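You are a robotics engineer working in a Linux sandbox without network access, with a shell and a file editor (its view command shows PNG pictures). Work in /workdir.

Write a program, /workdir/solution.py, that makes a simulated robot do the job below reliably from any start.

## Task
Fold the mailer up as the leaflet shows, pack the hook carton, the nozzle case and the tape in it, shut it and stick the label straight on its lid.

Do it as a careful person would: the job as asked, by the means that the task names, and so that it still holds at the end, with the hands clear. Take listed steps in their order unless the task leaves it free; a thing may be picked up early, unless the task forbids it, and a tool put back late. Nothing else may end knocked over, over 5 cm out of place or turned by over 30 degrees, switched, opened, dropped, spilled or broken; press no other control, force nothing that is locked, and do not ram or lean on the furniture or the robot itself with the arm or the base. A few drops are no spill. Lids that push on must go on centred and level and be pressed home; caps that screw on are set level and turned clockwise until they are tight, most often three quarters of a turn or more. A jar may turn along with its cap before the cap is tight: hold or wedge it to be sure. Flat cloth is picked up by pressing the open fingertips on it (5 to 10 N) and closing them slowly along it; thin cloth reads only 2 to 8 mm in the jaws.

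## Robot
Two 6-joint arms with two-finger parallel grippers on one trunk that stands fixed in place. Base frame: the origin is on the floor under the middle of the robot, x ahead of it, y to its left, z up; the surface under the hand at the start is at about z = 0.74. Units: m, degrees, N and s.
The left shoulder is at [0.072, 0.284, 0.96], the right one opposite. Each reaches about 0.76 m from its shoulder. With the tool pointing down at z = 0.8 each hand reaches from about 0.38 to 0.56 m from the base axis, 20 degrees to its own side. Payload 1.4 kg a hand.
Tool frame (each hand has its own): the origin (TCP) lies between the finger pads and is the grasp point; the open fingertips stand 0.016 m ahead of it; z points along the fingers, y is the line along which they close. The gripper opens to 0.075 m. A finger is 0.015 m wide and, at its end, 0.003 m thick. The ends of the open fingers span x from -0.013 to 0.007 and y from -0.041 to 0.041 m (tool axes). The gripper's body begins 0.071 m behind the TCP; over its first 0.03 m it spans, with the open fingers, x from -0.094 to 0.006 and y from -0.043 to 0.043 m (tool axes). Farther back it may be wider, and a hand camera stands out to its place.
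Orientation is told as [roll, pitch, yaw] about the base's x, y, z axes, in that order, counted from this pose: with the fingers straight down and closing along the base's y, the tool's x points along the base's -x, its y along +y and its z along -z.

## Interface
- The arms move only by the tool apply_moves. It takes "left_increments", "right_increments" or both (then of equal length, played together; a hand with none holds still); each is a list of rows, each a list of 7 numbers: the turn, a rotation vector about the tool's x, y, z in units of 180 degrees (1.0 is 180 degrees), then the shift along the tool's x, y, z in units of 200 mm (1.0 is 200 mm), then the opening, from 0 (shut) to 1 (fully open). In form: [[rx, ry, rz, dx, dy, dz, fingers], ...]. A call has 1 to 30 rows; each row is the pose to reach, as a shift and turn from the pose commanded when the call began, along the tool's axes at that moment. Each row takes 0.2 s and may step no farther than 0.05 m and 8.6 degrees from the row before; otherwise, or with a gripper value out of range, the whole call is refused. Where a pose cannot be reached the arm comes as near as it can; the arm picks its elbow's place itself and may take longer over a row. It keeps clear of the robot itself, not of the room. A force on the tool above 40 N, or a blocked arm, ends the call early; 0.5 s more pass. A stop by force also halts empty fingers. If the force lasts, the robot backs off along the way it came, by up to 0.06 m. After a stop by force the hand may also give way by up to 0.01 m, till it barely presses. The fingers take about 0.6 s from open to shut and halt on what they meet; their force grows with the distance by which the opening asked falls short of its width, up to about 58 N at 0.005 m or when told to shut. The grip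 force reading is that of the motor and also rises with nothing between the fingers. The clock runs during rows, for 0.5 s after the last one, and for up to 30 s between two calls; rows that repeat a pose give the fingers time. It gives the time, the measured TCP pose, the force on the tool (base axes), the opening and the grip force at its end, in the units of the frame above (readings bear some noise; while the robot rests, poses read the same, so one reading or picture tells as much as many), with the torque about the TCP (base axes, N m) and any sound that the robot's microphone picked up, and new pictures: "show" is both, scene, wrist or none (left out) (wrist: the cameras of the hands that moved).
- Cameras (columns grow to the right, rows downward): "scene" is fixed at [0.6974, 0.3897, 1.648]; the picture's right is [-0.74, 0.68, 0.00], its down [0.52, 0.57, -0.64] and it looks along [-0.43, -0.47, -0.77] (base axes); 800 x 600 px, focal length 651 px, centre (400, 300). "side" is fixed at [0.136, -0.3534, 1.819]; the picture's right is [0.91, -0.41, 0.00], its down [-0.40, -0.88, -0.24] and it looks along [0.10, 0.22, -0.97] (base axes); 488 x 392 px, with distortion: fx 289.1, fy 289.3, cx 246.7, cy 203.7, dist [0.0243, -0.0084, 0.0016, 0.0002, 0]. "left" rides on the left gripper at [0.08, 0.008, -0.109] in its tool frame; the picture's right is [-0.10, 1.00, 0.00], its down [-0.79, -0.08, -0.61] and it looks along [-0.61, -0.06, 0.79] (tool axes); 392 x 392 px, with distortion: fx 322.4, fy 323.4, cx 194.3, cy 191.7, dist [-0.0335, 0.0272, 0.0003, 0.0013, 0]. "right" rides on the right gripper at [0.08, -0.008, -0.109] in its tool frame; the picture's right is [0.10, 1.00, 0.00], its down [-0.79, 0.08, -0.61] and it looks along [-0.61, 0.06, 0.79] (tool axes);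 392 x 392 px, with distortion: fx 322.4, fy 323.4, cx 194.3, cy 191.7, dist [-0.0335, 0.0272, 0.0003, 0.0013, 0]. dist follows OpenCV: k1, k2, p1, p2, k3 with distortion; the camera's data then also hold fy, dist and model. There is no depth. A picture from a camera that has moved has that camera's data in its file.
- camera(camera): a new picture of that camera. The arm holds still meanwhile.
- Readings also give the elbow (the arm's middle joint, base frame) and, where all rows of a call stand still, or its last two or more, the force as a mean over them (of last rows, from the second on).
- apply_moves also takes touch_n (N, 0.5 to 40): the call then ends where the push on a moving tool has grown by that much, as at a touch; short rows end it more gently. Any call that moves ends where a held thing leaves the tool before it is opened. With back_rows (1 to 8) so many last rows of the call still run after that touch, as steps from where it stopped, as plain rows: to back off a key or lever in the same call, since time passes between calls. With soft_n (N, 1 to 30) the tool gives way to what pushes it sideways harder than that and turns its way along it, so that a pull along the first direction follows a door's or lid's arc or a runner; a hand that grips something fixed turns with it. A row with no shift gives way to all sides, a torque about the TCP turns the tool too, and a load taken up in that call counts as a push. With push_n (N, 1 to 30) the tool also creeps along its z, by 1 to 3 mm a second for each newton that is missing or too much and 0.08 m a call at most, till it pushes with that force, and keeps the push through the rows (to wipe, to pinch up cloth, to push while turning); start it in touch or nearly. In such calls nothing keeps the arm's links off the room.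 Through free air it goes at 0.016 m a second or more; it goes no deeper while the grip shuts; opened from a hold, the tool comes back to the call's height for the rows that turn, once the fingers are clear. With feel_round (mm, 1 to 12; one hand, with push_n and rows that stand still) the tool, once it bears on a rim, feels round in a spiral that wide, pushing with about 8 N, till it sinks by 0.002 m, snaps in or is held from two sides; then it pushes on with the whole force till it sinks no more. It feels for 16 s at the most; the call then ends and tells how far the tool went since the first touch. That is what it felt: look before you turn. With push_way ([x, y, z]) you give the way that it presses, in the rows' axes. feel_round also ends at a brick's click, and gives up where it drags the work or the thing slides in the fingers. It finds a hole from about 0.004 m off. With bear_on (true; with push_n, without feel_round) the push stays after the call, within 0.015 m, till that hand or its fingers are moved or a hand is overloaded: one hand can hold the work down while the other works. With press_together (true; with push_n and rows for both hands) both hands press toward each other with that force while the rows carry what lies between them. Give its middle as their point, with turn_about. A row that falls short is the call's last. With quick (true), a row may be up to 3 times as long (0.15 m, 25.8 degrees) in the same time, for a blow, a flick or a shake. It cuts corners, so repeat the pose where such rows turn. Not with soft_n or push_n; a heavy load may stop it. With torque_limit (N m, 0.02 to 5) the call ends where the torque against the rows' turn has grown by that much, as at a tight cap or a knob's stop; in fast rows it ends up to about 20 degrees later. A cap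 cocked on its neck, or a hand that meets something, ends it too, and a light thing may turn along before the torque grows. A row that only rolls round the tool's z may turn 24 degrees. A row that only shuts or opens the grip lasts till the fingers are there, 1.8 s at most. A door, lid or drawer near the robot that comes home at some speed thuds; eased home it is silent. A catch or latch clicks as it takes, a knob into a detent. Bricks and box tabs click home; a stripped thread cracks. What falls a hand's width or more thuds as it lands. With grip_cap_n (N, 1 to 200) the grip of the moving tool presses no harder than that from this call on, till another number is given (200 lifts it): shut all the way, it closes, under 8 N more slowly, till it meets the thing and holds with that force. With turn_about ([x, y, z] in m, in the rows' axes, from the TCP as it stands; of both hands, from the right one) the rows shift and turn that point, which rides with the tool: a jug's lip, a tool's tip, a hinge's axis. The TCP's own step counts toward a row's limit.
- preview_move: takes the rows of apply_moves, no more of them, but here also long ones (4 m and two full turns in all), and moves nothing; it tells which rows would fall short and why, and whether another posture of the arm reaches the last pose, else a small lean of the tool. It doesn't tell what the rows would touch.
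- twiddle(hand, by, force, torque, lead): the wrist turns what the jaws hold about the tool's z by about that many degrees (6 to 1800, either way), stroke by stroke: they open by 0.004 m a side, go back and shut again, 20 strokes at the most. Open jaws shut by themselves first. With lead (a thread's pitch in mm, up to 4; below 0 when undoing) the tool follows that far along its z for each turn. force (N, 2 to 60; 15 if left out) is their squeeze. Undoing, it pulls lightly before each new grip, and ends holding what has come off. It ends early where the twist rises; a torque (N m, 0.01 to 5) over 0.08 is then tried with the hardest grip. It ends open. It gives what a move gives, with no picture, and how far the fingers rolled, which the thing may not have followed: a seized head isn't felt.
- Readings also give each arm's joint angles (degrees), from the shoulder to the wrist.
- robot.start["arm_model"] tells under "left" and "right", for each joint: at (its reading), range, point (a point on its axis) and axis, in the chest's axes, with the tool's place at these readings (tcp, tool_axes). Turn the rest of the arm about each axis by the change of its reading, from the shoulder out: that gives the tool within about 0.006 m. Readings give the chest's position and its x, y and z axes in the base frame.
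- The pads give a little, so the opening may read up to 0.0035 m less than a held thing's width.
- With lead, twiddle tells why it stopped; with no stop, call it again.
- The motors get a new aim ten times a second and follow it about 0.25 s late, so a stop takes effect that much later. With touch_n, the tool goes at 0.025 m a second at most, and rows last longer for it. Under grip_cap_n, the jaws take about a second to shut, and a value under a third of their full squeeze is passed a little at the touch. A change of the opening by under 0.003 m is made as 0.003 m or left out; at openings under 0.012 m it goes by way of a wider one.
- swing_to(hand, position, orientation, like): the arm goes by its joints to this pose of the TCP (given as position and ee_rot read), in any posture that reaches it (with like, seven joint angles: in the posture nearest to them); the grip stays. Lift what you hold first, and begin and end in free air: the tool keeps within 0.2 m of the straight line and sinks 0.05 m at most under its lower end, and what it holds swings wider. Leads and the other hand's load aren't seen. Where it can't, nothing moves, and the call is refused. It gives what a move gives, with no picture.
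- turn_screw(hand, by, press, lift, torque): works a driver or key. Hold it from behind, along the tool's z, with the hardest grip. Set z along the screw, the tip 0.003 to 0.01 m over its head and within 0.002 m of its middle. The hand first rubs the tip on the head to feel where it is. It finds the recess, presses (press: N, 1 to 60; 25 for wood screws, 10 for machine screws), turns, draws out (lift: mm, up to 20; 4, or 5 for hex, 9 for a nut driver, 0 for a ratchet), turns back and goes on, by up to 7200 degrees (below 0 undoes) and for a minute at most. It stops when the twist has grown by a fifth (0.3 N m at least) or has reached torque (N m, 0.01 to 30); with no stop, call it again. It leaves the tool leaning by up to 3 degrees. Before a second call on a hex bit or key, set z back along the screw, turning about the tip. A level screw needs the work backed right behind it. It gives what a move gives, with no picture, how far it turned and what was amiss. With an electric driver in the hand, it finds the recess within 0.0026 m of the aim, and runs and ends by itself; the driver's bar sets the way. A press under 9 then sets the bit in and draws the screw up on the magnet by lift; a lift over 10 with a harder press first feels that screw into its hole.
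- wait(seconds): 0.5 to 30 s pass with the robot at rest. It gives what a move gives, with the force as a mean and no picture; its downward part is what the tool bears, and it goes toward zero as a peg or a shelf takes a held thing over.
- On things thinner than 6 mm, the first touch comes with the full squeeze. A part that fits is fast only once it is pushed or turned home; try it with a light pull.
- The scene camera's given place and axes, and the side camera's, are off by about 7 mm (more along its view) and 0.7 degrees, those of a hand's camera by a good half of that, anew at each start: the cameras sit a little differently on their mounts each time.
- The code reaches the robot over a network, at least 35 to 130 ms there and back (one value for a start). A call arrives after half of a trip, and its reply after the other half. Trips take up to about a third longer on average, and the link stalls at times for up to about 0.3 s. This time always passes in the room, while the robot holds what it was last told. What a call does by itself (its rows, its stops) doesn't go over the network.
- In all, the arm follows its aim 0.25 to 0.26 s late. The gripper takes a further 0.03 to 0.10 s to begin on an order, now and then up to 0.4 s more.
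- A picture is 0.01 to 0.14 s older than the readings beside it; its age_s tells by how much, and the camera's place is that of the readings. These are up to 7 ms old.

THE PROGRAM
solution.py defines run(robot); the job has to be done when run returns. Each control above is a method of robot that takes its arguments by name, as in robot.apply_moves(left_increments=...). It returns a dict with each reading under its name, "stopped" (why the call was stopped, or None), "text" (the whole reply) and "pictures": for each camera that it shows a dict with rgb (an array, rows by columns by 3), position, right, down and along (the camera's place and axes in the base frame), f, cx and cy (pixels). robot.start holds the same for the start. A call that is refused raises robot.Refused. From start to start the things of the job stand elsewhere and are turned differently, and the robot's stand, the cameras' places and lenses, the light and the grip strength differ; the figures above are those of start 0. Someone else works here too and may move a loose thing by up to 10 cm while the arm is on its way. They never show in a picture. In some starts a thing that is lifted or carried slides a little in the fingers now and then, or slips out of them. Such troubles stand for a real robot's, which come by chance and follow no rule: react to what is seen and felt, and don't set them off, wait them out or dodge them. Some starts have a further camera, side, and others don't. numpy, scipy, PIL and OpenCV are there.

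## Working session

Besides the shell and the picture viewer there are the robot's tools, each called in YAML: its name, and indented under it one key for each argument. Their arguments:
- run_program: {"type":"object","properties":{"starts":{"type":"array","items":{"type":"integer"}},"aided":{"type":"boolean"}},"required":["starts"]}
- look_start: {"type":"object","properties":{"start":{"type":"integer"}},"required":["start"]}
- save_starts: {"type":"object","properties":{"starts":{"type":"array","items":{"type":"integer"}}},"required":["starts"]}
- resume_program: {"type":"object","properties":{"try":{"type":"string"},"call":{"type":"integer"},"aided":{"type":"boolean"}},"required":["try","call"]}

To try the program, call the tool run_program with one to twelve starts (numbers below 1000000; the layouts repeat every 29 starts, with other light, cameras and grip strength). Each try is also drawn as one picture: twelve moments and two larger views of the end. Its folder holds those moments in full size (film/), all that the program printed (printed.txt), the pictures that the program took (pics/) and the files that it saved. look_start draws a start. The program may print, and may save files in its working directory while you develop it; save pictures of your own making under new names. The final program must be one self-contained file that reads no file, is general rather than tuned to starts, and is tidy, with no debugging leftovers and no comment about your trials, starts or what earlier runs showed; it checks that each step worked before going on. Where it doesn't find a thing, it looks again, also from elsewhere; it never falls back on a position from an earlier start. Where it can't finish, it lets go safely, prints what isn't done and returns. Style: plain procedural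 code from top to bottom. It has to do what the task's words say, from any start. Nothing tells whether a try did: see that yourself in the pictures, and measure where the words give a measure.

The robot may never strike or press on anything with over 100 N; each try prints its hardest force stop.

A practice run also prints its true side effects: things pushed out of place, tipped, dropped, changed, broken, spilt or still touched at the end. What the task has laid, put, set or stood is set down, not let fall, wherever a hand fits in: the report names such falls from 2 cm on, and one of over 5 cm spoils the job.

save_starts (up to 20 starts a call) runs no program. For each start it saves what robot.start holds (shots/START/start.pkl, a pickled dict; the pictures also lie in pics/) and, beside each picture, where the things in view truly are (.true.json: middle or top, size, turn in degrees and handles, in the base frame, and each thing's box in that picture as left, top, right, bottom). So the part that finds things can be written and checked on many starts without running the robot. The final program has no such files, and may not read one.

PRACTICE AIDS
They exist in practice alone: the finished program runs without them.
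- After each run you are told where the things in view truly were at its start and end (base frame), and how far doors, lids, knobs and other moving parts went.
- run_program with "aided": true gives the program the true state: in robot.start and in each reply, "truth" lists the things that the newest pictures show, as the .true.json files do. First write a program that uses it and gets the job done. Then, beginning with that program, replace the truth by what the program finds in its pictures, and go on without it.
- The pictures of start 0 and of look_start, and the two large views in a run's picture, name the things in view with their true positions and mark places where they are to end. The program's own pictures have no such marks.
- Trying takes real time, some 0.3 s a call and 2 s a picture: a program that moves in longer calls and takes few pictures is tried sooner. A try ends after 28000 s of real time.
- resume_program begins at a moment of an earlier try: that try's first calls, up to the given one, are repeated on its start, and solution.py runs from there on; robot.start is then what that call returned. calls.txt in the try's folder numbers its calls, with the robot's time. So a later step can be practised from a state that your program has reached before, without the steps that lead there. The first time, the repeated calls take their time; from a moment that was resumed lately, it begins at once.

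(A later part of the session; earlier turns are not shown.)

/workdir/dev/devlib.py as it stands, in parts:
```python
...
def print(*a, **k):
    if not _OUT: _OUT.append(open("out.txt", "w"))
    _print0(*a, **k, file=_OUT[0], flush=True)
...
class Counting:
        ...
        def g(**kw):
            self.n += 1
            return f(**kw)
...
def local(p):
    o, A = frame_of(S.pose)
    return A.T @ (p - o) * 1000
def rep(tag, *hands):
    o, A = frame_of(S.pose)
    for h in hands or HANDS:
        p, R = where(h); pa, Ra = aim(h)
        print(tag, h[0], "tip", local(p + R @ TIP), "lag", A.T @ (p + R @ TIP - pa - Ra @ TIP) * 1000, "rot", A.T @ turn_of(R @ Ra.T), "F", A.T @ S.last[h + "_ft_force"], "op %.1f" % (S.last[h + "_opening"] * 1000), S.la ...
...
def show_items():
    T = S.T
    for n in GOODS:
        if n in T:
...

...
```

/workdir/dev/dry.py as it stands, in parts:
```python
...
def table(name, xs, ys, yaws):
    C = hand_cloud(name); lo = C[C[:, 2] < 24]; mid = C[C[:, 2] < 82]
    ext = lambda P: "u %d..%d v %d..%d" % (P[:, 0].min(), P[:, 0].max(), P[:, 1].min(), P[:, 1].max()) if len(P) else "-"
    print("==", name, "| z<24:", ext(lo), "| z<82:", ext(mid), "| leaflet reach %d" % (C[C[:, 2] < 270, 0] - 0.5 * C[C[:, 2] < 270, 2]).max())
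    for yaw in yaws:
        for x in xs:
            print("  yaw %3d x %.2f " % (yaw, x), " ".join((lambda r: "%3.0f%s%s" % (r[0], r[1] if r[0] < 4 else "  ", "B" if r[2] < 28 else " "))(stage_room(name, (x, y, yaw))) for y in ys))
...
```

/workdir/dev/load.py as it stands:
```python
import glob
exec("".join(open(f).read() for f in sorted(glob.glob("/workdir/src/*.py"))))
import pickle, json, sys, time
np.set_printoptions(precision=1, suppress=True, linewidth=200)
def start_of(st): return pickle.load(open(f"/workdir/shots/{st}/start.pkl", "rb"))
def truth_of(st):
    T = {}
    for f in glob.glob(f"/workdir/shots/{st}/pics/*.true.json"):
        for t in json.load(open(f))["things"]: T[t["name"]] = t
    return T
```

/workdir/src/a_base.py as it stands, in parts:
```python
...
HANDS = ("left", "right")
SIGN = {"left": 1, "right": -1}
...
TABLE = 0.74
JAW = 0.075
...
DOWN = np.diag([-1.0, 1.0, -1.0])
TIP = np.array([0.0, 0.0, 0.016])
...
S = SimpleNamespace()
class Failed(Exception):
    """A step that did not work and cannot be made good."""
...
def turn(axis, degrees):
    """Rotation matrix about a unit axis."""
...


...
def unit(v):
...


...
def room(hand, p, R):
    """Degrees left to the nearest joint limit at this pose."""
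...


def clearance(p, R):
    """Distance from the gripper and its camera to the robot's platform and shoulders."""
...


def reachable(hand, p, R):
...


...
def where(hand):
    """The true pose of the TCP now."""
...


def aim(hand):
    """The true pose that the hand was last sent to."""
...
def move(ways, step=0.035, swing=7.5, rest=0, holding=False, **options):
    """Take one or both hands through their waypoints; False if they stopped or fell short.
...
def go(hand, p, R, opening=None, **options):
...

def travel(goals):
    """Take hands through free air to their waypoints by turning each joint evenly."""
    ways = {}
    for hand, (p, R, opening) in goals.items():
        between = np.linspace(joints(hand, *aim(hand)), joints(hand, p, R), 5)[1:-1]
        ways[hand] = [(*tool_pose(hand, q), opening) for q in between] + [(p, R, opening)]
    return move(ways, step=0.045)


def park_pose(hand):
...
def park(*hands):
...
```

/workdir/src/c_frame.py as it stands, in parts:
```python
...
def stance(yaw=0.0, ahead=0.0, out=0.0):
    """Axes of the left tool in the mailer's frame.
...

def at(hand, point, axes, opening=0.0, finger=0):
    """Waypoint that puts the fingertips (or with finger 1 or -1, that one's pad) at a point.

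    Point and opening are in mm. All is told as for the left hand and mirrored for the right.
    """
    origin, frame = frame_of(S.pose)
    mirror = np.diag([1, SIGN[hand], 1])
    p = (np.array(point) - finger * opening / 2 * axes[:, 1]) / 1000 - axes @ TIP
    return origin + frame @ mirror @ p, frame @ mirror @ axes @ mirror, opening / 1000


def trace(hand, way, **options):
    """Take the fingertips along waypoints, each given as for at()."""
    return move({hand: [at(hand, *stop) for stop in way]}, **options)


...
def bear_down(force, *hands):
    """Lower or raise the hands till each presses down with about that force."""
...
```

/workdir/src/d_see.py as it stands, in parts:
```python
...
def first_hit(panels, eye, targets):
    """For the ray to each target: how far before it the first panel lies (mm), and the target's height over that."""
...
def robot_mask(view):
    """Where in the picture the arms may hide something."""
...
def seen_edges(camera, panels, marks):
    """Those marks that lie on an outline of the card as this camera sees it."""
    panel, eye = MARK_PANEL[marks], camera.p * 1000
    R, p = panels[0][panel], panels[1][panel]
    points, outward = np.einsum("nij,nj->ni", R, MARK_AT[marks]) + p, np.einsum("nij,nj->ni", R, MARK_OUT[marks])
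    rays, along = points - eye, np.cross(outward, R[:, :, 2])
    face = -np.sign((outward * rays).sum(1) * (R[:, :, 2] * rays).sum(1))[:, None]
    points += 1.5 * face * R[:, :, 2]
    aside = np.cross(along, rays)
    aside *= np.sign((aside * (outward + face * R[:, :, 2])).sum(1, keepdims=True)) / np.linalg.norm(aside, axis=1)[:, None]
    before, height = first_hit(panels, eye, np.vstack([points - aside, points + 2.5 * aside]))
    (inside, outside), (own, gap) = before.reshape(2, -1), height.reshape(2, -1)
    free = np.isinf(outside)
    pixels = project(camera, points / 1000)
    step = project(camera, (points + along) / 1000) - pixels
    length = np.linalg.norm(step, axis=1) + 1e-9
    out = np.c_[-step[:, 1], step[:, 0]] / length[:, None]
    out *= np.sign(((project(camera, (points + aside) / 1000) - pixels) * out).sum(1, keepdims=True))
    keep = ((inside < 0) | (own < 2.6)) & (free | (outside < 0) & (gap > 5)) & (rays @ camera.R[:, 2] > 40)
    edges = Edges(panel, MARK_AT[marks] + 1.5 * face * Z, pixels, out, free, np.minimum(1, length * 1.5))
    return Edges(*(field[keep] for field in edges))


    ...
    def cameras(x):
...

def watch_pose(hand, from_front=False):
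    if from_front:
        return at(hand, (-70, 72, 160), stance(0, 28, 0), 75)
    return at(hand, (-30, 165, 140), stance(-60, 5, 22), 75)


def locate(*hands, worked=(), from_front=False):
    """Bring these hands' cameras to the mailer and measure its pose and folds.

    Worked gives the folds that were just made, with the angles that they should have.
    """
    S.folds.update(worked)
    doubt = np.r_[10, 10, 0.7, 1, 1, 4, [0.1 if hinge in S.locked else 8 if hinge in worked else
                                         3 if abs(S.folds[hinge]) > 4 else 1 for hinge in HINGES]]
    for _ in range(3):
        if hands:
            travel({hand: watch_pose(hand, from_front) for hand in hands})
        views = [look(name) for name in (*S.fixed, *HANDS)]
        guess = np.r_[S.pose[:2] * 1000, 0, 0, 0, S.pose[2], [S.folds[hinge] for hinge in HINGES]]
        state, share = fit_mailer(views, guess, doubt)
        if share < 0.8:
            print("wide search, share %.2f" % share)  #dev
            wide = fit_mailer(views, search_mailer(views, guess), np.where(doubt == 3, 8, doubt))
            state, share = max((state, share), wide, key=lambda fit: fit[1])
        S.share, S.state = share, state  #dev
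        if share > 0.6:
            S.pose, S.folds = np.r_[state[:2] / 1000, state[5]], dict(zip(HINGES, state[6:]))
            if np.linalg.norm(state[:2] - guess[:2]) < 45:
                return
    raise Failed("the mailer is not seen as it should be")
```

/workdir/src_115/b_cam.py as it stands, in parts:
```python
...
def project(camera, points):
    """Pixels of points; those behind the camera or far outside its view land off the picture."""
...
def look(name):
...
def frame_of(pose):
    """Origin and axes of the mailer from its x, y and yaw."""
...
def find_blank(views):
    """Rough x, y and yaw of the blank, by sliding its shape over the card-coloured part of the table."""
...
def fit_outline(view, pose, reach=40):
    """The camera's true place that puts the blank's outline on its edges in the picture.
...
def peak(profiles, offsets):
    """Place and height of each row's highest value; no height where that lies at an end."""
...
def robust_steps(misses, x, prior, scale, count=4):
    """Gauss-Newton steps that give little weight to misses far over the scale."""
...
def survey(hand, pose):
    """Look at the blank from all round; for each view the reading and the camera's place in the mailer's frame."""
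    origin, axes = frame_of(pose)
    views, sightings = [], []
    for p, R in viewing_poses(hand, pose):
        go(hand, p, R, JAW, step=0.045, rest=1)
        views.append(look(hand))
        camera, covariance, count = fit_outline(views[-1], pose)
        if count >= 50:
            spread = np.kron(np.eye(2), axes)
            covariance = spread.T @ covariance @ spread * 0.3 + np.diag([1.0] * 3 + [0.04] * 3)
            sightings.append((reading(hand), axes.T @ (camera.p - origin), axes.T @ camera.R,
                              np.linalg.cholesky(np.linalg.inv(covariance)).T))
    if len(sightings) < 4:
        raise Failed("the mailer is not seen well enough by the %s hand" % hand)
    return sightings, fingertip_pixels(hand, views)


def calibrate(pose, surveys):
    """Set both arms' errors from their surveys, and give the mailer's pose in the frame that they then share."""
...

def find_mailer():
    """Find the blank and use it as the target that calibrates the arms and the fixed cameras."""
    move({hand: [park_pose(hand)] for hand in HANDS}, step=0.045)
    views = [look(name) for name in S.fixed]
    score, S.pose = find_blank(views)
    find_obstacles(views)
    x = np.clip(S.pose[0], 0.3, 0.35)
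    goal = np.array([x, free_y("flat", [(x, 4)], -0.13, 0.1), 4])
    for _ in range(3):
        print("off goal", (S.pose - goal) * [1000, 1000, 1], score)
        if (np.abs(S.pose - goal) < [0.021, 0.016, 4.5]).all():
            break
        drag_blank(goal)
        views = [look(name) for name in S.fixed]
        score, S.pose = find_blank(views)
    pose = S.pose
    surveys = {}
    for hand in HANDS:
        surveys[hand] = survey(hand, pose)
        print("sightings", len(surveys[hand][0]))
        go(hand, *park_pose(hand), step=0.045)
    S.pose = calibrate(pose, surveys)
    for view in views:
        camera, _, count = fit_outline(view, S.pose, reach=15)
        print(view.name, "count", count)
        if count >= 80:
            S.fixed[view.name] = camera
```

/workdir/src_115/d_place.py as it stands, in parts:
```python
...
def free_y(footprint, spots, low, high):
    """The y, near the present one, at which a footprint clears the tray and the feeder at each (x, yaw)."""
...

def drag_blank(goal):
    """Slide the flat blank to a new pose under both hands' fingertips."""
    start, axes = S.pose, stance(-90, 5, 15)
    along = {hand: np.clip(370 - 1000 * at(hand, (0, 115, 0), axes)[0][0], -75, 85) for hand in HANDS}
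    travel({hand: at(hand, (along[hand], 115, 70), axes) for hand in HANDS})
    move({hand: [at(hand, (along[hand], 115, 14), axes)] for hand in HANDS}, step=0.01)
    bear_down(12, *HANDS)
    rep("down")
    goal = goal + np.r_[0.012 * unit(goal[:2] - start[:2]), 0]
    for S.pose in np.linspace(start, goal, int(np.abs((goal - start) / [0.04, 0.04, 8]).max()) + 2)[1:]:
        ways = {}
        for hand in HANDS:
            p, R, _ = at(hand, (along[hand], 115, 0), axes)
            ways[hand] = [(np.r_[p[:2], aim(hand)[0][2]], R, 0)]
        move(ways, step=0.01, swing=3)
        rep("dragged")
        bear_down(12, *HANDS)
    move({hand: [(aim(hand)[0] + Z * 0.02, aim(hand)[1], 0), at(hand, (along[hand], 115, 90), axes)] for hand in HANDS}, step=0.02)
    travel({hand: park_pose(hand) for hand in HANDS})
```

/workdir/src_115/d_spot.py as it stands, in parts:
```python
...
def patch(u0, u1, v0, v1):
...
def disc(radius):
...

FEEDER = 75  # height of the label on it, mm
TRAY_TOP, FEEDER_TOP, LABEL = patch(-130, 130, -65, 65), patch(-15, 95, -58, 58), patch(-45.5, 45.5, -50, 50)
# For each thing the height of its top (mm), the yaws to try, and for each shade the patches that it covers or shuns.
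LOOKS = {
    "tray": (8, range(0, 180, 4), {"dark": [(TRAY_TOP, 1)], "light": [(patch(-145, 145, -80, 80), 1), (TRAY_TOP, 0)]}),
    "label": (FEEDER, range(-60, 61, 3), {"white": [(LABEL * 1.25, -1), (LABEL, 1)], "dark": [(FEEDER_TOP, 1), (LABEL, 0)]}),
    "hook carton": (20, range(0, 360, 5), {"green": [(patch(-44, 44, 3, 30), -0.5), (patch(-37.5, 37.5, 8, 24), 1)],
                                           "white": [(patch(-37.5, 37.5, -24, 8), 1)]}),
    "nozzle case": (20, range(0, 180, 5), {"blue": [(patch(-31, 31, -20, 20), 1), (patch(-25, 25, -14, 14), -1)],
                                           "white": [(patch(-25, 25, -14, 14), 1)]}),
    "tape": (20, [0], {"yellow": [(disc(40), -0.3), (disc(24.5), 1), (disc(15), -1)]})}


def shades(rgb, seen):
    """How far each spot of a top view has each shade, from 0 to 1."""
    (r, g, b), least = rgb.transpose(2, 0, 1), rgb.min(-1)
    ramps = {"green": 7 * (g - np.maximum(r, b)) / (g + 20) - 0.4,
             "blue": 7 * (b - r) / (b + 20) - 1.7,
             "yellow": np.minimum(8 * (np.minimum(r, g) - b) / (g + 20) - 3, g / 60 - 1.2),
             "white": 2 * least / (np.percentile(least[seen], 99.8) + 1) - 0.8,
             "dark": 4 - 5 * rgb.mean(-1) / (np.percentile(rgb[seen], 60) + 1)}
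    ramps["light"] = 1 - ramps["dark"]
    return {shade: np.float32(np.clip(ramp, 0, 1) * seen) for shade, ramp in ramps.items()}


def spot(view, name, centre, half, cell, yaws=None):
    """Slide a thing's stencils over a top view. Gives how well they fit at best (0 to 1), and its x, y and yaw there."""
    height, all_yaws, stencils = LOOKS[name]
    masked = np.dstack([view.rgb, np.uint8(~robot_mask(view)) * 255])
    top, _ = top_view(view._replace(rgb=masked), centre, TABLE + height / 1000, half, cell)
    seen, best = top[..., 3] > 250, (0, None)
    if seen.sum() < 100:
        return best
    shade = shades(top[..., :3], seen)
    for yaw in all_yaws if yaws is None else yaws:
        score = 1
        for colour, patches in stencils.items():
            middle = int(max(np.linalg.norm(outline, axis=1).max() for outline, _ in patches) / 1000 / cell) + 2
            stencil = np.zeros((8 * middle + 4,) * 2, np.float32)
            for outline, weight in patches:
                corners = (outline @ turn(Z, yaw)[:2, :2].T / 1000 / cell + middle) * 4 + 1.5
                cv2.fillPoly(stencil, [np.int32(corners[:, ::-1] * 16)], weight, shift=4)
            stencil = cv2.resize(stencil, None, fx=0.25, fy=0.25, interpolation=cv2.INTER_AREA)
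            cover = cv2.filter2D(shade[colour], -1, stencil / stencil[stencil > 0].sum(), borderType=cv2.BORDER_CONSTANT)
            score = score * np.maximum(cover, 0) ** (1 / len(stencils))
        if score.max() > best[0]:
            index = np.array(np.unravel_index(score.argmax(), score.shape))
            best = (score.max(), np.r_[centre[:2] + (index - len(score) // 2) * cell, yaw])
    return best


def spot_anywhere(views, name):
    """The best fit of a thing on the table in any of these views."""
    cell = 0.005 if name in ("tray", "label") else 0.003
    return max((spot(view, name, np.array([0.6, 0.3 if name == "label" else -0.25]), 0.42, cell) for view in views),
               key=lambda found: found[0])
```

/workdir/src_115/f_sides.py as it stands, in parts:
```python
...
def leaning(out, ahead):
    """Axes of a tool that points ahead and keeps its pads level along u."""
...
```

View /workdir/v/a.png

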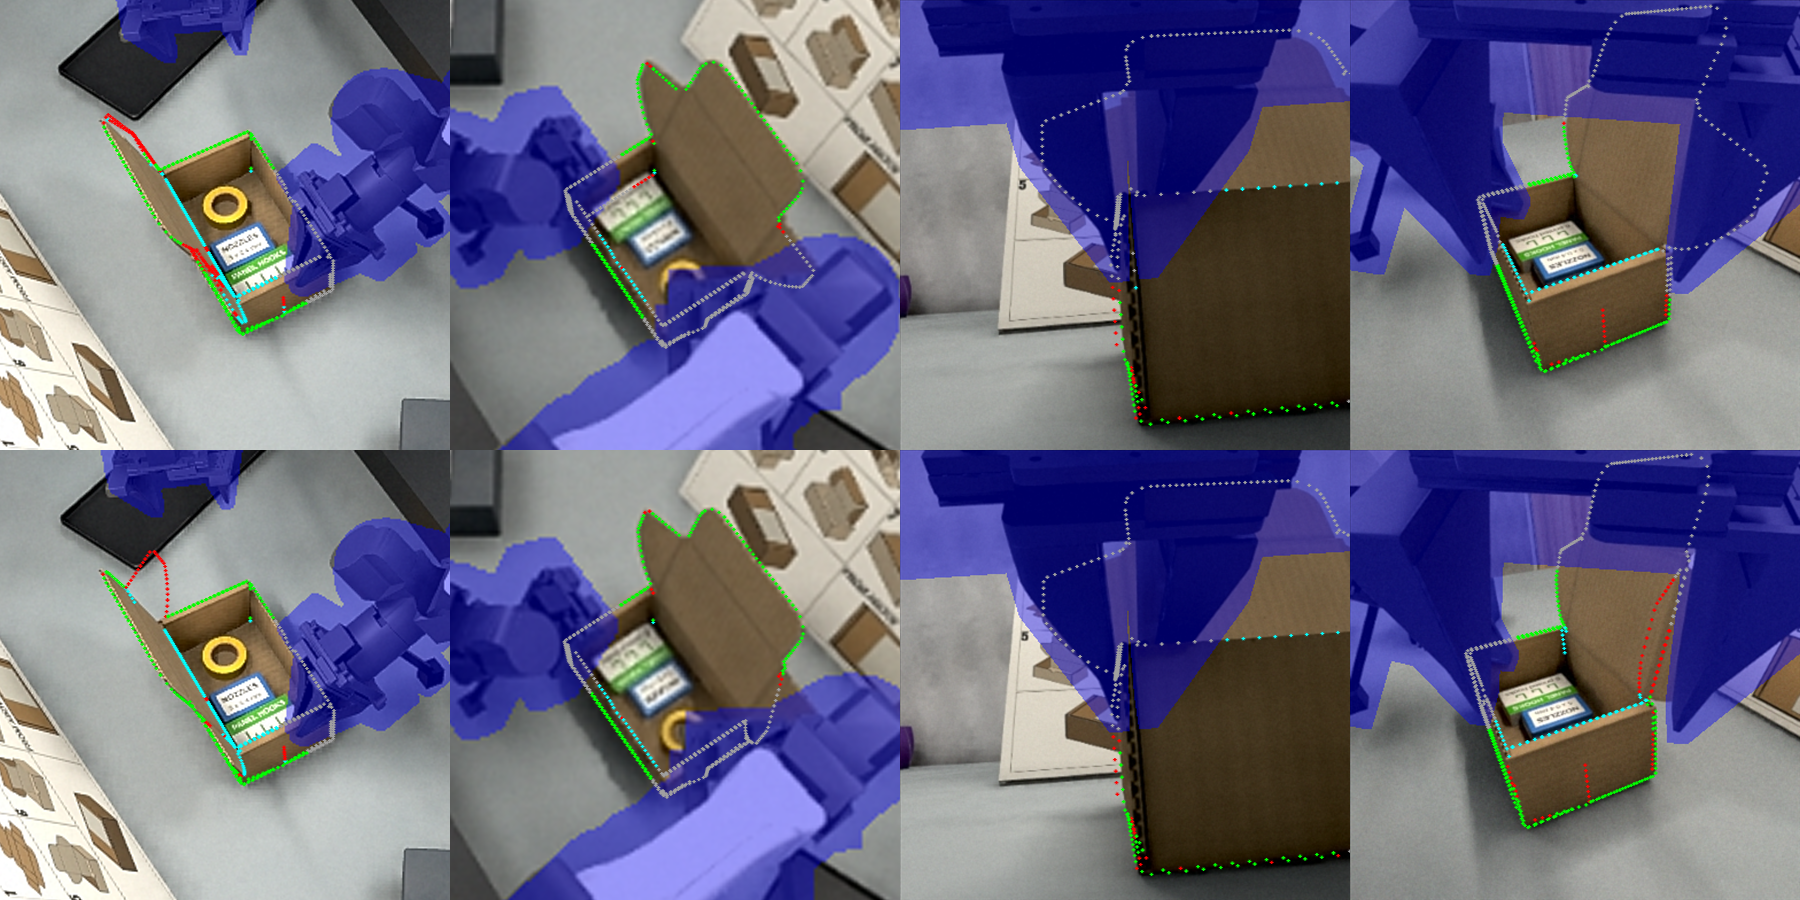

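```bash
cd /workdir && cat > dev/sub.py <<'EOF'
def sub(path, a, b, n=1):
    s = open(path).read(); assert s.count(a) >= 1, (path, a); open(path, "w").write(s.replace(a, b) if n == 0 else s.replace(a, b, n))
def cut(path, start, end, new):
    s = open(path).read(); i = s.index(start); j = s.index(end, i + 1) if end else len(s); open(path, "w").write(s[:i] + new + s[j:])
EOF
python3 - <<'EOF'
exec(open("dev/sub.py").read())
sub("src/d_see.py", '''    before, height = first_hit(panels, eye, np.vstack([points - aside, points + 2.5 * aside]))
    (inside, outside), (own, gap) = before.reshape(2, -1), height.reshape(2, -1)
''', '''    wide = 1 + 2 * np.linalg.norm(rays, axis=1, keepdims=True) / camera.focal[0]
    before, height = first_hit(panels, eye, np.vstack([points - aside, points + 2.5 * aside, points - wide * aside]))
    (inside, outside, farther), (own, gap, _) = before.reshape(3, -1), height.reshape(3, -1)
''')
sub("src/d_see.py", '''    keep = ((inside < 0) | (own < 2.6)) & (free | (outside < 0) & (gap > 5)) & (rays @ camera.R[:, 2] > 40)
''', '''    keep = ((inside < 0) | (own < 2.6)) & (free | (outside < 0) & (gap > 5))
    keep &= np.isfinite(farther) & (rays @ camera.R[:, 2] > 40)
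''')
EOF
python3 dev/ev.py 115_start21 none | cut -c1-22,55- | tail -9;  python3 dev/ev.py 115_start21 side | cut -c1-22,55- | tail -9; python3 dev/ev.py 115_start12 side | cut -c1-22,55-;  python3 dev/ev.py 115_start1 side | tail -1
```

```text
23 crease_lid:4       5 /0| 0.96 0.7s LFE-5 LBE-9 LT-7
24 crease_lid:8       6 /1| 0.79 1.1s LFE-5 LBE-8 LT-8
25 crease_lid:10      8 /2| 0.85 0.9s LFE-5 LBE-8 LT-8 RW+63
26 crease_lid:12      6 /2| 0.83 0.8s LFE-5 LBE-8 LT-9 RW+97
27 crease_lid:17      2 /0| 0.84 0.7s LFE-8 LT-7 RFE-5 RBE-4 RW+96 RT-4
28 crease_lid:19      4 /0| 0.86 0.9s LT-6 RFE-4 RBE-4 RW+95 RT-5
29 crease_lid:21      3 /1| 0.86 0.8s LT-5 RFE-4 RBE-4 RW+95 RT-6
30 close:3            2 /0| 0.86 0.7s LBE-10 LT-5 RFE-4 RBE-4 RW+95 RT-6 RI+3
115_start21 rms [0.6 0
23 crease_lid:4       4 /0| 0.96 0.5s LFE-5 LBE-9 LT-7
24 crease_lid:8       6 /1| 0.70 0.8s LFE-5 LBE-8 LT-8
25 crease_lid:10      9 /2| 0.63 0.6s LFE-5 LBE-6 LT-8 RW+64
26 crease_lid:12      9 /2| 0.80 0.6s LFE-6 LBE-6 LT-9 RW+97
27 crease_lid:17      2 /0| 0.72 0.5s LFE-8 LT-7 RFE-5 RBE-4 RW+97 RT-5
28 crease_lid:19      7 /0| 0.79 0.6s LW+4 LT-7 RW+97 RT-6
29 crease_lid:21      3 /1| 0.79 0.6s LW+5 LT-7 RW+97 RT-8
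30 close:3            2 /0| 0.81 0.5s LBE-9 LW+6 LT-7 RW+97 RT-8
115_start21 rms [0.8 0
 4 raise_front_wall:6 1 /1| 0.91 0.9s front+2
13 prepare_side:7     3 /0| 0.98 0.8s LT+4
14 lock_sides:2       2 /0| 0.98 0.7s LFE-4
15 pinch_ears:18      0 /0| 0.97 0.8s LFE-5 RO+3
16 pinch_ears:30      0 /0| 0.95 0.9s LT+3 RO+4
17 lock_sides:5       0 /0| 0.95 0.5s front-3 LT+4
18 lock_sides:10      4 /0| 0.78 0.8s front-4 RO-6
19 lock_sides:15      1 /0| 0.97 0.8s LFE-6 LBE-13 RFE-4 RO-8
115_start12 rms [0.5 1
115_start1 rms [0.5 0.7 0.6] max [1.  1.7 0.9]
```

```bash
cd /workdir && python3 - <<'EOF'
exec(open("dev/sub.py").read())
# ---- frame: optional pose
sub("src/c_frame.py", '''def at(hand, point, axes, opening=0.0, finger=0):''', '''def at(hand, point, axes, opening=0.0, finger=0, pose=None):''')
sub("src/c_frame.py", '''    Point and opening are in mm. All is told as for the left hand and mirrored for the right.
    """
    origin, frame = frame_of(S.pose)
''', '''    Point and opening are in mm, in the frame of the mailer or of the given pose. All is told as for the left hand
    and mirrored for the right.
    """
    origin, frame = frame_of(S.pose if pose is None else pose)
''')
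sub("src/c_frame.py", '''def trace(hand, way, **options):''', '''def trace(hand, way, pose=None, **options):''')
sub("src/c_frame.py", '''[at(hand, *stop) for stop in way]''', '''[at(hand, *stop, pose=pose) for stop in way]''')

# ---- locate
cut("src/d_see.py", "def watch_pose", "    S.folds.update(worked)", '''VIEWPOINTS = {"side": ((-30, 165, 140), stance(-60, 5, 22), 75), "front": ((-70, 72, 160), stance(0, 28, 0), 75),
              "above": ((-25, 45, 150), stance(-90, 0, 0), 75)}


def locate(*hands, worked=(), viewpoint="side"):
    """Bring these hands' cameras to the mailer and measure its pose and folds. Gives the views by name.

    Worked holds the folds that were just made, with the angles that they should have.
    """
''')
sub("src/d_see.py", "travel({hand: watch_pose(hand, from_front) for hand in hands})", "travel({hand: at(hand, *VIEWPOINTS[viewpoint]) for hand in hands})")
sub("src/d_see.py", "if share < 0.8:", "if share < 0.75:")
sub("src/d_see.py", "if share > 0.6:", "if share > 0.55:")
sub("src/d_see.py", "< 45:\n                return\n", "< 45:\n                return {view.name: view for view in views}\n")

# ---- spot
cut("src/d_spot.py", "FEEDER = 75", "def shades", '''FEEDER = 75  # height of the label on it, mm
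LABEL = patch(-45.5, 45.5, -50, 50)
# For each thing the height of its top (mm), the yaws to try, and for each shade the patches that it covers or shuns.
LOOKS = {
    "label": (FEEDER, range(-60, 61, 3), {"white": [(LABEL * 1.25, -1), (LABEL, 1)],
                                          "dark": [(patch(-15, 95, -58, 58), 1), (LABEL, 0)]}),
    "hook carton": (20, range(0, 360, 5), {"green": [(patch(-44, 44, 3, 30), -0.5), (patch(-37.5, 37.5, 8, 24), 1)],
                                           "white": [(patch(-37.5, 37.5, -24, 8), 1)]}),
    "nozzle case": (20, range(0, 180, 5), {"blue": [(patch(-31, 31, -20, 20), 1), (patch(-25, 25, -14, 14), -1)],
                                           "white": [(patch(-25, 25, -14, 14), 1)]}),
    "tape": (20, [0], {"yellow": [(disc(40), -0.3), (disc(24.5), 1), (disc(15), -1)]})}


''')
sub("src/d_spot.py", '''    ramps["light"] = 1 - ramps["dark"]\n''', "")
sub("src/d_spot.py", "def spot(view, name, centre, half, cell, yaws=None):", "def spot(view, name, centre, half, cell):")
sub("src/d_spot.py", "height, all_yaws, stencils", "height, yaws, stencils")
sub("src/d_spot.py", "for yaw in all_yaws if yaws is None else yaws:", "for yaw in yaws:")
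cut("src/d_spot.py", "def spot_anywhere", None, '''def search(name, views=None):
    """Rough x, y and yaw of a thing, from the fixed cameras or else from a hand that looks round."""
    hand, cell, enough = ("left", 0.005, 0.65) if name == "label" else ("right", 0.003, 0.5)
    views, shoulder = views or [look(camera) for camera in S.fixed], np.array([0.06, 0.3 * SIGN[hand], 0.98])
    for heading in (0, 30, -30, 55, None):
        score, pose = max((spot(view, name, np.array([0.58, 0.27 * SIGN[hand]]), 0.42, cell) for view in views),
                          key=lambda found: found[0])
        print("search", name, "%.2f" % score)  #dev
        if score > enough:
            return pose
        if heading is not None:
            R = turn(Z, -SIGN[hand] * heading)
            travel({hand: (shoulder + 0.25 * R[:, 0], R @ DOWN, JAW)})
            views = [look(camera) for camera in (hand, *S.fixed)]
    raise Failed("the %s is not found" % name)


def fit_label(view, pose, height, near=-45.5):
    """Put the label's edges, from this u on, on those in the picture.

    Gives its x, y and yaw, its height (mm) and the share of the edges that was found.
    """
    marks = np.array([(u, 50 * s, 0, 0, s, 0) for u in np.arange(near + 3, 44, 3) for s in (1, -1)] +
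                     [(u, v, 0, np.sign(u), 0, 0) for u in (-45.5, 45.5) if u >= near for v in range(-46, 47, 3)])
    white = cv2.GaussianBlur(np.float32(view.rgb).min(-1), (0, 0), 0.7)
    white[robot_mask(view)] = np.nan
    guess, x = np.r_[pose[:2] * 1000, height + TABLE * 1000, pose[2]], np.zeros(4)

    def placed(x, offsets):
        points = marks[:, None, :3] + offsets[..., None] * marks[:, None, 3:]
        return project(view.camera, (points @ turn(Z, guess[3] + x[3]).T + guess[:3] + x[:3]) / 1000)

    for span in (16, 8, 4, 3):
        offsets = np.arange(-span - 1, span + 6.01, 0.5)
        line = cv2.remap(white, np.float32(placed(x, offsets)), None, cv2.INTER_LINEAR, borderValue=np.nan)
        drop = 1 - np.max([line[:, 4:-10], line[:, 9:-5], line[:, 14:]], 0) / (line[:, :-14] + 5)
        shift, strength = peak(np.nan_to_num(drop * line[:, :-14]) / np.nanmax(np.append(line, 1)), offsets[2:-12])
        use = strength > 0.15
        if use.sum() < 15:
            return pose, height, 0
        found, beside = placed(x, shift[:, None] + [0, 1]).transpose(1, 0, 2)
        along = np.gradient(found, axis=0) * 0 + project(view.camera, (
            (marks[:, :3] + shift[:, None] * marks[:, 3:] + np.cross(marks[:, 3:], Z)) @ turn(Z, guess[3] + x[3]).T + guess[:3] + x[:3]) / 1000) - found
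        out = along[:, ::-1] * [1, -1] / np.linalg.norm(along, axis=1, keepdims=True)

        def misses(x):
            return ((placed(x, np.zeros(1))[:, 0] - found) * out).sum(1)[use]

        x = robust_steps(misses, x, np.diag([0.002, 0.002, 0.002 * span ** 2, 0.01]), span / 4)[0]
    state = guess + x
    return np.r_[state[:2] / 1000, state[3]], state[2] - TABLE * 1000, (np.abs(misses(x)) < 1).sum() / len(marks)
''')
EOF
python3 - <<'EOF'
exec(open("/workdir/dev/sub.py").read())
import os; os.chdir("/workdir")
cut("src/d_spot.py", "    def placed(x, offsets):", "    for span in (16", '''    def pixels(x, out, aside=0):
        points = marks[:, None, :3] + out[..., None] * marks[:, None, 3:] + aside * np.cross(marks[:, None, 3:], Z)
        return project(view.camera, (points @ turn(Z, guess[3] + x[3]).T + guess[:3] + x[:3]) / 1000)

''')
sub("src/d_spot.py", "np.float32(placed(x, offsets))", "np.float32(pixels(x, offsets))")
cut("src/d_spot.py", "        drop = 1 - np.max", "        use = ", '''        drop = np.nan_to_num(line[:, :-14] - np.max([line[:, 4:-10], line[:, 9:-5], line[:, 14:]], 0))
        shift, strength = peak(drop / np.nanmax(np.append(line, 1)), offsets[2:-12])
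''')
cut("src/d_spot.py", "        found, beside = ", "        x = robust_steps", '''        found = pixels(x, shift[:, None])
        along = pixels(x, shift[:, None], 1) - found
        across = along[..., ::-1] * [1, -1] / np.linalg.norm(along, axis=-1, keepdims=True)

        def misses(x):
            return ((pixels(x, np.zeros(1)) - found) * across).sum((1, 2))[use]

''')

# ---- find_mailer moves to d_place
cut("src/b_cam.py", "\n\ndef find_mailer", None, "")
sub("src/b_cam.py", '''    if len(sightings) < 4:
        raise Failed("the mailer is not seen well enough by the %s hand" % hand)
''', '''    go(hand, *park_pose(hand), step=0.045)
''')
cut("src/d_place.py", "def drag_blank", None, '''def note_obstacles(views):
    """Outlines of the tray, in which the things lie in a row, and of the feeder with its label."""
    goods, label = np.array([search(name, views)[:2] for name in GOODS]), search("label", views)
    row = max((a - b for a in goods for b in goods), key=np.linalg.norm)
    S.obstacles = [patch(*bounds) @ turn(Z, yaw)[:2, :2].T / 1000 + centre for bounds, yaw, centre in (
        ((-130, 130, -65, 65), np.degrees(np.arctan2(row[1], row[0])), goods.mean(0)), ((-46, 96, -60, 60), label[2], label[:2]))]


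def drag_blank(goal):
    """Slide the flat blank to a new pose under both hands' fingertips, making up for what the arms give."""
    start, axes = S.pose, stance(-90, 5, 15)
    along = {hand: np.clip(370 - 1000 * at(hand, (0, 115, 0), axes)[0][0], -75, 85) for hand in HANDS}
    travel({hand: at(hand, (along[hand], 115, 70), axes) for hand in HANDS})
    move({hand: [at(hand, (along[hand], 115, 14), axes)] for hand in HANDS}, step=0.01)
    bear_down(12, *HANDS)
    landed = {hand: where(hand)[0] - at(hand, (along[hand], 115, 0), axes)[0] for hand in HANDS}
    for S.pose in [*np.linspace(start, goal, int(np.abs((goal - start) / [0.03, 0.03, 6]).max()) + 2)[1:], goal]:
        ways = {}
        for hand in HANDS:
            p, R, _ = at(hand, (along[hand], 115, 0), axes)
            p = p + landed[hand] + np.clip(aim(hand)[0] - where(hand)[0], -0.02, 0.02)
            ways[hand] = [(np.r_[p[:2], aim(hand)[0][2]], R, 0)]
        move(ways, step=0.01, swing=3)
        bear_down(12, *HANDS)
    rep("dragged")  #dev
    move({hand: [(where(hand)[0], aim(hand)[1], 0), at(hand, (along[hand], 115, 90), axes)] for hand in HANDS}, step=0.015)
    park(*HANDS)


def see_blank():
    """Set the flat blank's rough pose; gives the fixed cameras' views."""
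    views = [look(name) for name in S.fixed]
    score, S.pose = find_blank(views)
    if score < 0.4:
        score, S.pose = find_blank(views + [look(hand) for hand in HANDS])
    print("blank %.2f" % score, S.pose * [1000, 1000, 1])  #dev
    if score < 0.4:
        raise Failed("the flat mailer is not found")
    return views


def find_mailer():
    """Bring the blank within easy reach, and use it as the target that calibrates the arms and the cameras."""
    move({hand: [park_pose(hand)] for hand in HANDS}, step=0.045)
    note_obstacles(see_blank())
    for attempt in range(6):
        x = np.clip(S.pose[0], 0.3, 0.35)
        goal = np.array([x, free_y("flat", [(x, 4)], -0.13, 0.1), 4])
        if attempt < 4 and (np.abs(S.pose - goal) > [0.021, 0.016, 4.5]).any():
            drag_blank(goal)
            see_blank()
            continue
        pose, surveys = S.pose, {hand: survey(hand, S.pose) for hand in HANDS}
        views = see_blank()
        print("sightings", [len(sightings) for sightings, _ in surveys.values()])  #dev
        if (np.abs(S.pose - pose) < [0.008, 0.008, 3]).all() and min(len(sightings) for sightings, _ in surveys.values()) > 3:
            break
    else:
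        raise Failed("the mailer is not seen well enough")
    S.pose = calibrate(pose, surveys)
    for view in views:
        camera, _, count = fit_outline(view, S.pose, reach=15)
        if count >= 80:
            S.fixed[view.name] = camera
    note_obstacles([view._replace(camera=S.fixed[view.name]) for view in views])
''')
os.rename("src/d_place.py", "src/d_z_place.py")
EOF
cat > src/g_pack.py <<'EOF'


# ---------------------------------------------------------------- packing

# Length and width of each thing, and where along v it goes (mm).
GOODS = {"hook carton": (75, 48, 50), "nozzle case": (62, 40, 0), "tape": (49, 49, -50)}
Grasp = namedtuple("Grasp", "p R lean by_ends width")


def over(grasp):
    """Waypoint from which the hand sees the thing that it is about to take."""
    return grasp.p + Z * 0.06 - 0.05 * grasp.R[:, 2], grasp.R, JAW


def choose_grasp(name, place):
    """A way to take a thing at this x, y and yaw by two sides, the hand leaning as it has to in the mailer."""
    heading = np.degrees(np.arctan2(place[1] + 0.3, place[0] - 0.06))
    yaws = [heading + k for k in (0, 20, -20, 40, -40, 65, -65, 90, -90)] if name == "tape" else [place[2], place[2] + 180]
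    choices = [(yaw, lean, False) for lean in (32, 36, 40, 44, 28, 24) for yaw in yaws]
    if name == "nozzle case":
        choices += [(yaw + 90, lean, True) for lean in (32, 36, 40) for yaw in yaws]
    for yaw, lean, by_ends in choices:
        R = turn(Z, yaw) @ stance(0, lean)
        p = np.r_[place[:2], TABLE + 0.01] + 0.004 * turn(Z, yaw)[:, 0] - R @ TIP
        grasp = Grasp(p, R, lean, by_ends, GOODS[name][0 if by_ends else 1])
        if reachable("right", p, R) and reachable("right", *over(grasp)[:2]):
            return grasp
    raise Failed("the %s is out of reach" % name)


def holds(grasp):
    return abs(S.last["right_opening"] * 1000 - grasp.width + 1) < 6


def pick(name):
    """Find a thing, take it gently by two sides and lift it. Gives the grasp, or None if it was missed."""
    place = search(name)
    for _ in range(4):
        travel({"right": over(choose_grasp(name, place))})
        before, (score, place) = place, spot(look("right"), name, place, 0.13, 0.001)
        print("close look %.2f" % score, None if place is None else (place - before) * [1000, 1000, 1])  #dev
        if score < 0.5:
            park("right")
            place = search(name)
        elif np.linalg.norm((place - before)[:2]) < 0.015:
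            break
    grasp = choose_grasp(name, place)
    judge(name, place)  #dev
    p, R, opening = grasp.p, grasp.R, min(JAW, grasp.width / 1000 + 0.022)
    travel({"right": over(grasp)})
    go("right", p + Z * 0.025, R, opening, step=0.025)
    go("right", p, R, step=0.008)
    go("right", p, R, 0, rest=6, grip_cap_n=12)
    rep("gripped %d %s" % (grasp.lean, grasp.by_ends), "right")  #dev
    if holds(grasp) and go("right", p + Z * 0.04, R, step=0.015, holding=True) and holds(grasp):
        return grasp
    go("right", *aim("right"), opening, rest=2)
    go("right", *over(grasp))
    return None


def put_in(name, grasp):
    """Set the held thing on the mailer's floor. Beside a wall the hand leans away from it."""
    v, opening = -GOODS[name][2], grasp.width + 6
    axes = stance(-90, 0, grasp.lean) if grasp.by_ends else leaning(-v / 4.7, grasp.lean)
    u = 0 if grasp.by_ends else grasp.lean * 1.3 - 35
    back = 0.08 * unit(grasp.p[:2] - [0.06, -0.3])
    for p in (np.r_[grasp.p[:2] - share * back, TABLE + 0.13] for share in (1, 0.5, 0)):
        if reachable("right", p, grasp.R):
            break
    if (go("right", p, grasp.R, holding=True) and travel({"right": at("right", (u - 12, v * 0.6, 110), axes)}, holding=True)
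            and trace("right", [((u, v * 0.7, 60), axes), ((u, v, 25), axes)], step=0.015, holding=True)):
        trace("right", [((u, v, 13), axes)], step=0.005)
        rep("down", "right")  #dev
        trace("right", [((u, v, 13), axes, opening)], rest=2)
        trace("right", [((u, v, 32), axes, opening)], step=0.008)
        trace("right", [((u - 3, v * 0.7, 60), axes, opening), ((u - 15, v * 0.6, 115), axes, opening)])
    else:
        p, R = aim("right")
        go("right", np.r_[p[:2], max(p[2], TABLE + 0.12)], R)


def is_packed(name, views):
    score, place = max((spot(view, name, S.pose, 0.11, 0.002) for view in views.values()), key=lambda found: found[0])
    print("packed", name, "%.2f" % score, None if place is None else local(np.r_[place[:2], TABLE])[:2])  #dev
    return score > 0.4 and (np.abs((place - S.pose)[:2] @ turn(Z, S.pose[2])[:2, :2]) < [0.035, 0.068]).all()


def pack():
    for name in GOODS:
        for _ in range(5):
            grasp = pick(name)
            if grasp:
                put_in(name, grasp)
                if is_packed(name, locate("right", viewpoint="above")):
                    break
            park("right")
        else:
            raise Failed("the %s does not get into the mailer" % name)
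        show_items()  #dev
    park("right")
EOF
python3 - <<'EOF'
exec(open("/workdir/dev/sub.py").read())
import os; os.chdir("/workdir")
sub("src/a_base.py", "def travel(goals):", "def travel(goals, **options):")
sub("src/a_base.py", "    return move(ways, step=0.045)", "    return move(ways, step=0.045, **options)")
EOF
cat > dev/t24.py <<'EOF'
exec(open("/workdir/dev/load.py").read())
S.errors = {h: np.zeros(17) for h in HANDS}
for st in range(29):
    T = truth_of(st); line = "%2d" % st
    for name in GOODS:
        t = T[name]; place = np.r_[t["centre"][:2], t["yaw"]]
        try: g = choose_grasp(name, place); line += " | %3d,%4d %d%s r%2d c%3d" % (*(place[:2] * 1000), g.lean, "E" if g.by_ends else " ", min(room("right", g.p, g.R), room("right", *over(g)[:2])), 1000 * min(clearance(g.p, g.R), clearance(*over(g)[:2])))
        except Failed: line += " | %3d,%4d yaw %d FAIL" % (*(place[:2] * 1000), place[2])
    print(line)
EOF
python3 dev/t24.py
```

```text
 0 | 335,-547 32  r41 c 91 | 375,-477 32  r38 c121 | 415,-407 32  r41 c142
 1 | 455,-489 32  r59 c200 | 508,-429 32  r61 c267 | 562,-370 32  r65 c271
 2 | 529,-415 32  r47 c321 | 455,-446 32  r50 c269 | 381,-476 32  r39 c119
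 3 | 496,-471 32  r62 c219 | 489,-391 32  r59 c201 | 483,-311 32  r55 c196
 4 | 383,-309 32  r30 c109 | 358,-385 32  r26 c 92 | 332,-460 32  r27 c 72
 5 | 449,-279 32  r47 c171 | 422,-354 32  r41 c156 | 394,-429 32  r37 c125
 6 | 460,-349 32  r 9 c313 | 383,-327 32  r31 c185 | 306,-305 32  r27 c 99
 7 | 518,-391 32  r34 c341 | 597,-380 32E r55 c304 | 676,-368 32  r11 c381
 8 | 550,-492 36  r 5 c367 | 487,-443 32  r38 c268 | 424,-394 32  r42 c148
 9 | 540,-325 32  r65 c255 | 559,-403 32  r62 c268 | 578,-481 32  r53 c293
10 | 544,-429 32  r 6 c367 | 616,-463 32E r38 c343 | 688,-497 40  r 4 c381
11 | 491,-251 32  r53 c240 | 433,-307 32  r52 c204 | 376,-363 32  r29 c101
12 | 274,-362 yaw -14 FAIL | 249,-438 32E r18 c105 | 223,-513 32  r22 c 78
13 | 550,-423 32  r30 c373 | 470,-435 32  r35 c315 | 391,-446 32  r38 c124
14 | 571,-367 32  r51 c301 | 534,-296 32  r65 c254 | 496,-226 32  r60 c210
15 | 456,-382 32  r42 c275 | 535,-368 32  r20 c376 | 614,-354 32  r50 c321
16 | 502,-283 32  r60 c213 | 498,-363 32  r60 c211 | 494,-443 32  r64 c213
17 | 351,-219 32  r26 c101 | 397,-285 32  r35 c135 | 443,-351 32  r45 c161
18 | 368,-311 32  r22 c198 | 447,-304 32  r14 c294 | 527,-296 32  r67 c237
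19 | 501,-290 32  r38 c294 | 427,-320 32  r35 c241 | 353,-350 32  r23 c 77
20 | 440,-400 32  r30 c290 | 360,-393 32  r17 c213 | 281,-386 32  r16 c 69
21 | 291,-421 32  r19 c 81 | 364,-388 32  r39 c174 | 437,-356 32  r43 c157
22 | 640,-217 32  r 9 c379 | 585,-275 32  r39 c343 | 530,-333 32  r68 c240
23 | 439,-322 32  r12 c285 | 518,-330 32  r20 c342 | 598,-338 32  r57 c305
24 | 340,-386 32  r37 c174 | 420,-382 32  r24 c271 | 500,-378 32  r61 c214
25 | 365,-471 32  r48 c140 | 334,-398 24  r33 c 73 | 302,-324 32  r26 c 87
26 | 422,-289 32  r47 c186 | 477,-347 32  r57 c221 | 533,-404 32  r68 c246
27 | 555,-405 32  r51 c286 | 522,-332 32  r65 c240 | 488,-259 32  r56 c201
28 | 574,-285 yaw -83 FAIL | 494,-289 32  r10 c345 | 414,-293 32  r36 c136
```

```bash
cd /workdir && python3 - <<'EOF'
exec(open("/workdir/dev/sub.py").read())
cut("src/g_pack.py", "Grasp = namedtuple", "def holds", '''Grasp = namedtuple("Grasp", "p R lean by_ends width over")


def choose_grasp(name, place):
    """A way to take a thing at this x, y and yaw by two sides, and the place from which the hand then sees it.

    The hand leans as it has to under the standing lid; the less it leans, the nearer to its end it takes the thing.
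    Where need be it comes a little askew, and the jaws turn the thing straight.
    """
    heading = np.degrees(np.arctan2(place[1] + 0.3, place[0] - 0.06))
    yaws = [heading + k for k in (0, 20, -20, 40, -40, 65, -65, 90, -90)] if name == "tape" else [place[2], place[2] + 180]
    choices = []
    for skews, leans in (((0,), (32, 36, 40, 28, 24)), ((12, -12, 22, -22), (32, 40, 48, 24)), ((0, 12, -12, 22, -22), (18, 12))):
        choices += [(yaw, skew, lean, False) for skew in skews for lean in leans for yaw in yaws]
        if name == "nozzle case" and skews == (0,):
            choices += [(yaw + 90, 0, lean, True) for lean in (32, 36, 40, 24, 16) for yaw in yaws]
    for yaw, skew, lean, by_ends in choices:
        R, ahead = turn(Z, yaw + skew) @ stance(0, lean), 4 if name == "tape" or by_ends else min(4, 1.3 * lean - 37)
        p = np.r_[place[:2], TABLE + 0.01] + ahead / 1000 * turn(Z, yaw)[:, 0] - R @ TIP
        for over in (p + Z * 0.06 - 0.05 * R[:, 2], p + Z * 0.1):
            if reachable("right", p, R) and reachable("right", over, R):
                return Grasp(p, R, lean, by_ends, GOODS[name][0 if by_ends else 1], over)
    raise Failed("the %s is out of reach" % name)


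''')
sub("src/g_pack.py", '''        travel({"right": over(choose_grasp(name, place))})
''', '''        grasp = choose_grasp(name, place)
        travel({"right": (grasp.over, grasp.R, JAW)})
''')
sub("src/g_pack.py", '''    p, R, opening = grasp.p, grasp.R, min(JAW, grasp.width / 1000 + 0.022)
    travel({"right": over(grasp)})
''', '''    p, R, opening = grasp.p, grasp.R, min(JAW, grasp.width / 1000 + 0.027)
    travel({"right": (grasp.over, R, JAW)})
''')
sub("src/g_pack.py", '''go("right", *over(grasp))''', '''go("right", grasp.over, R)''')
sub("src/g_pack.py", "u = 0 if grasp.by_ends else grasp.lean * 1.3 - 35", "u = 0 if grasp.by_ends else min(8, 1.3 * grasp.lean - 35)")
EOF
cat > dev/t24.py <<'EOF'
exec(open("/workdir/dev/load.py").read())
S.errors = {h: np.zeros(17) for h in HANDS}
rng = np.random.default_rng(0); bad = []; n = 0
for st in range(29):
    T = truth_of(st)
    for name in GOODS:
        t = T[name]; place = np.r_[t["centre"][:2], t["yaw"]]
        for k in range(8):
            q = place + (np.r_[rng.uniform(-1, 1, 2) * (0.008 if k < 4 else 0.07), rng.uniform(-1, 1) * (4 if k < 4 else 25)] if k else 0)
            try:
                g = choose_grasp(name, q); sk = (np.degrees(np.arctan2(-g.R[0, 1], g.R[1, 1])) - q[2] + 45) % 90 - 45
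                if k == 0 and (g.lean != 32 or g.by_ends or name != "tape" and abs(sk) > 1): print(st, name, q[:2] * 1000, g.lean, g.by_ends, "%.0f" % sk)
            except Failed: bad.append((st, name, k, int(q[0] * 1000), int(q[1] * 1000)))
print(len(bad), bad)
EOF
python3 dev/t24.py
```

```text
7 nozzle case [ 597. -380.] 32 True 0
10 nozzle case [ 616. -463.] 32 True -0
10 tape [ 688. -497.] 40 False 8
12 nozzle case [ 249. -438.] 32 True 0
25 nozzle case [ 334. -398.] 32 True 0
28 hook carton [ 574. -285.] 32 False 12
11 [(0, 'hook carton', 6, 289, -496), (10, 'nozzle case', 4, 681, -523), (10, 'tape', 6, 738, -442), (12, 'hook carton', 0, 274, -362), (12, 'hook carton', 1, 273, -364), (12, 'hook carton', 2, 279, -364), (12, 'hook carton', 3, 281, -355), (12, 'hook carton', 6, 287, -382), (12, 'hook carton', 7, 286, -403), (12, 'nozzle case', 6, 190, -415), (21, 'hook carton', 7, 245, -436)]
```

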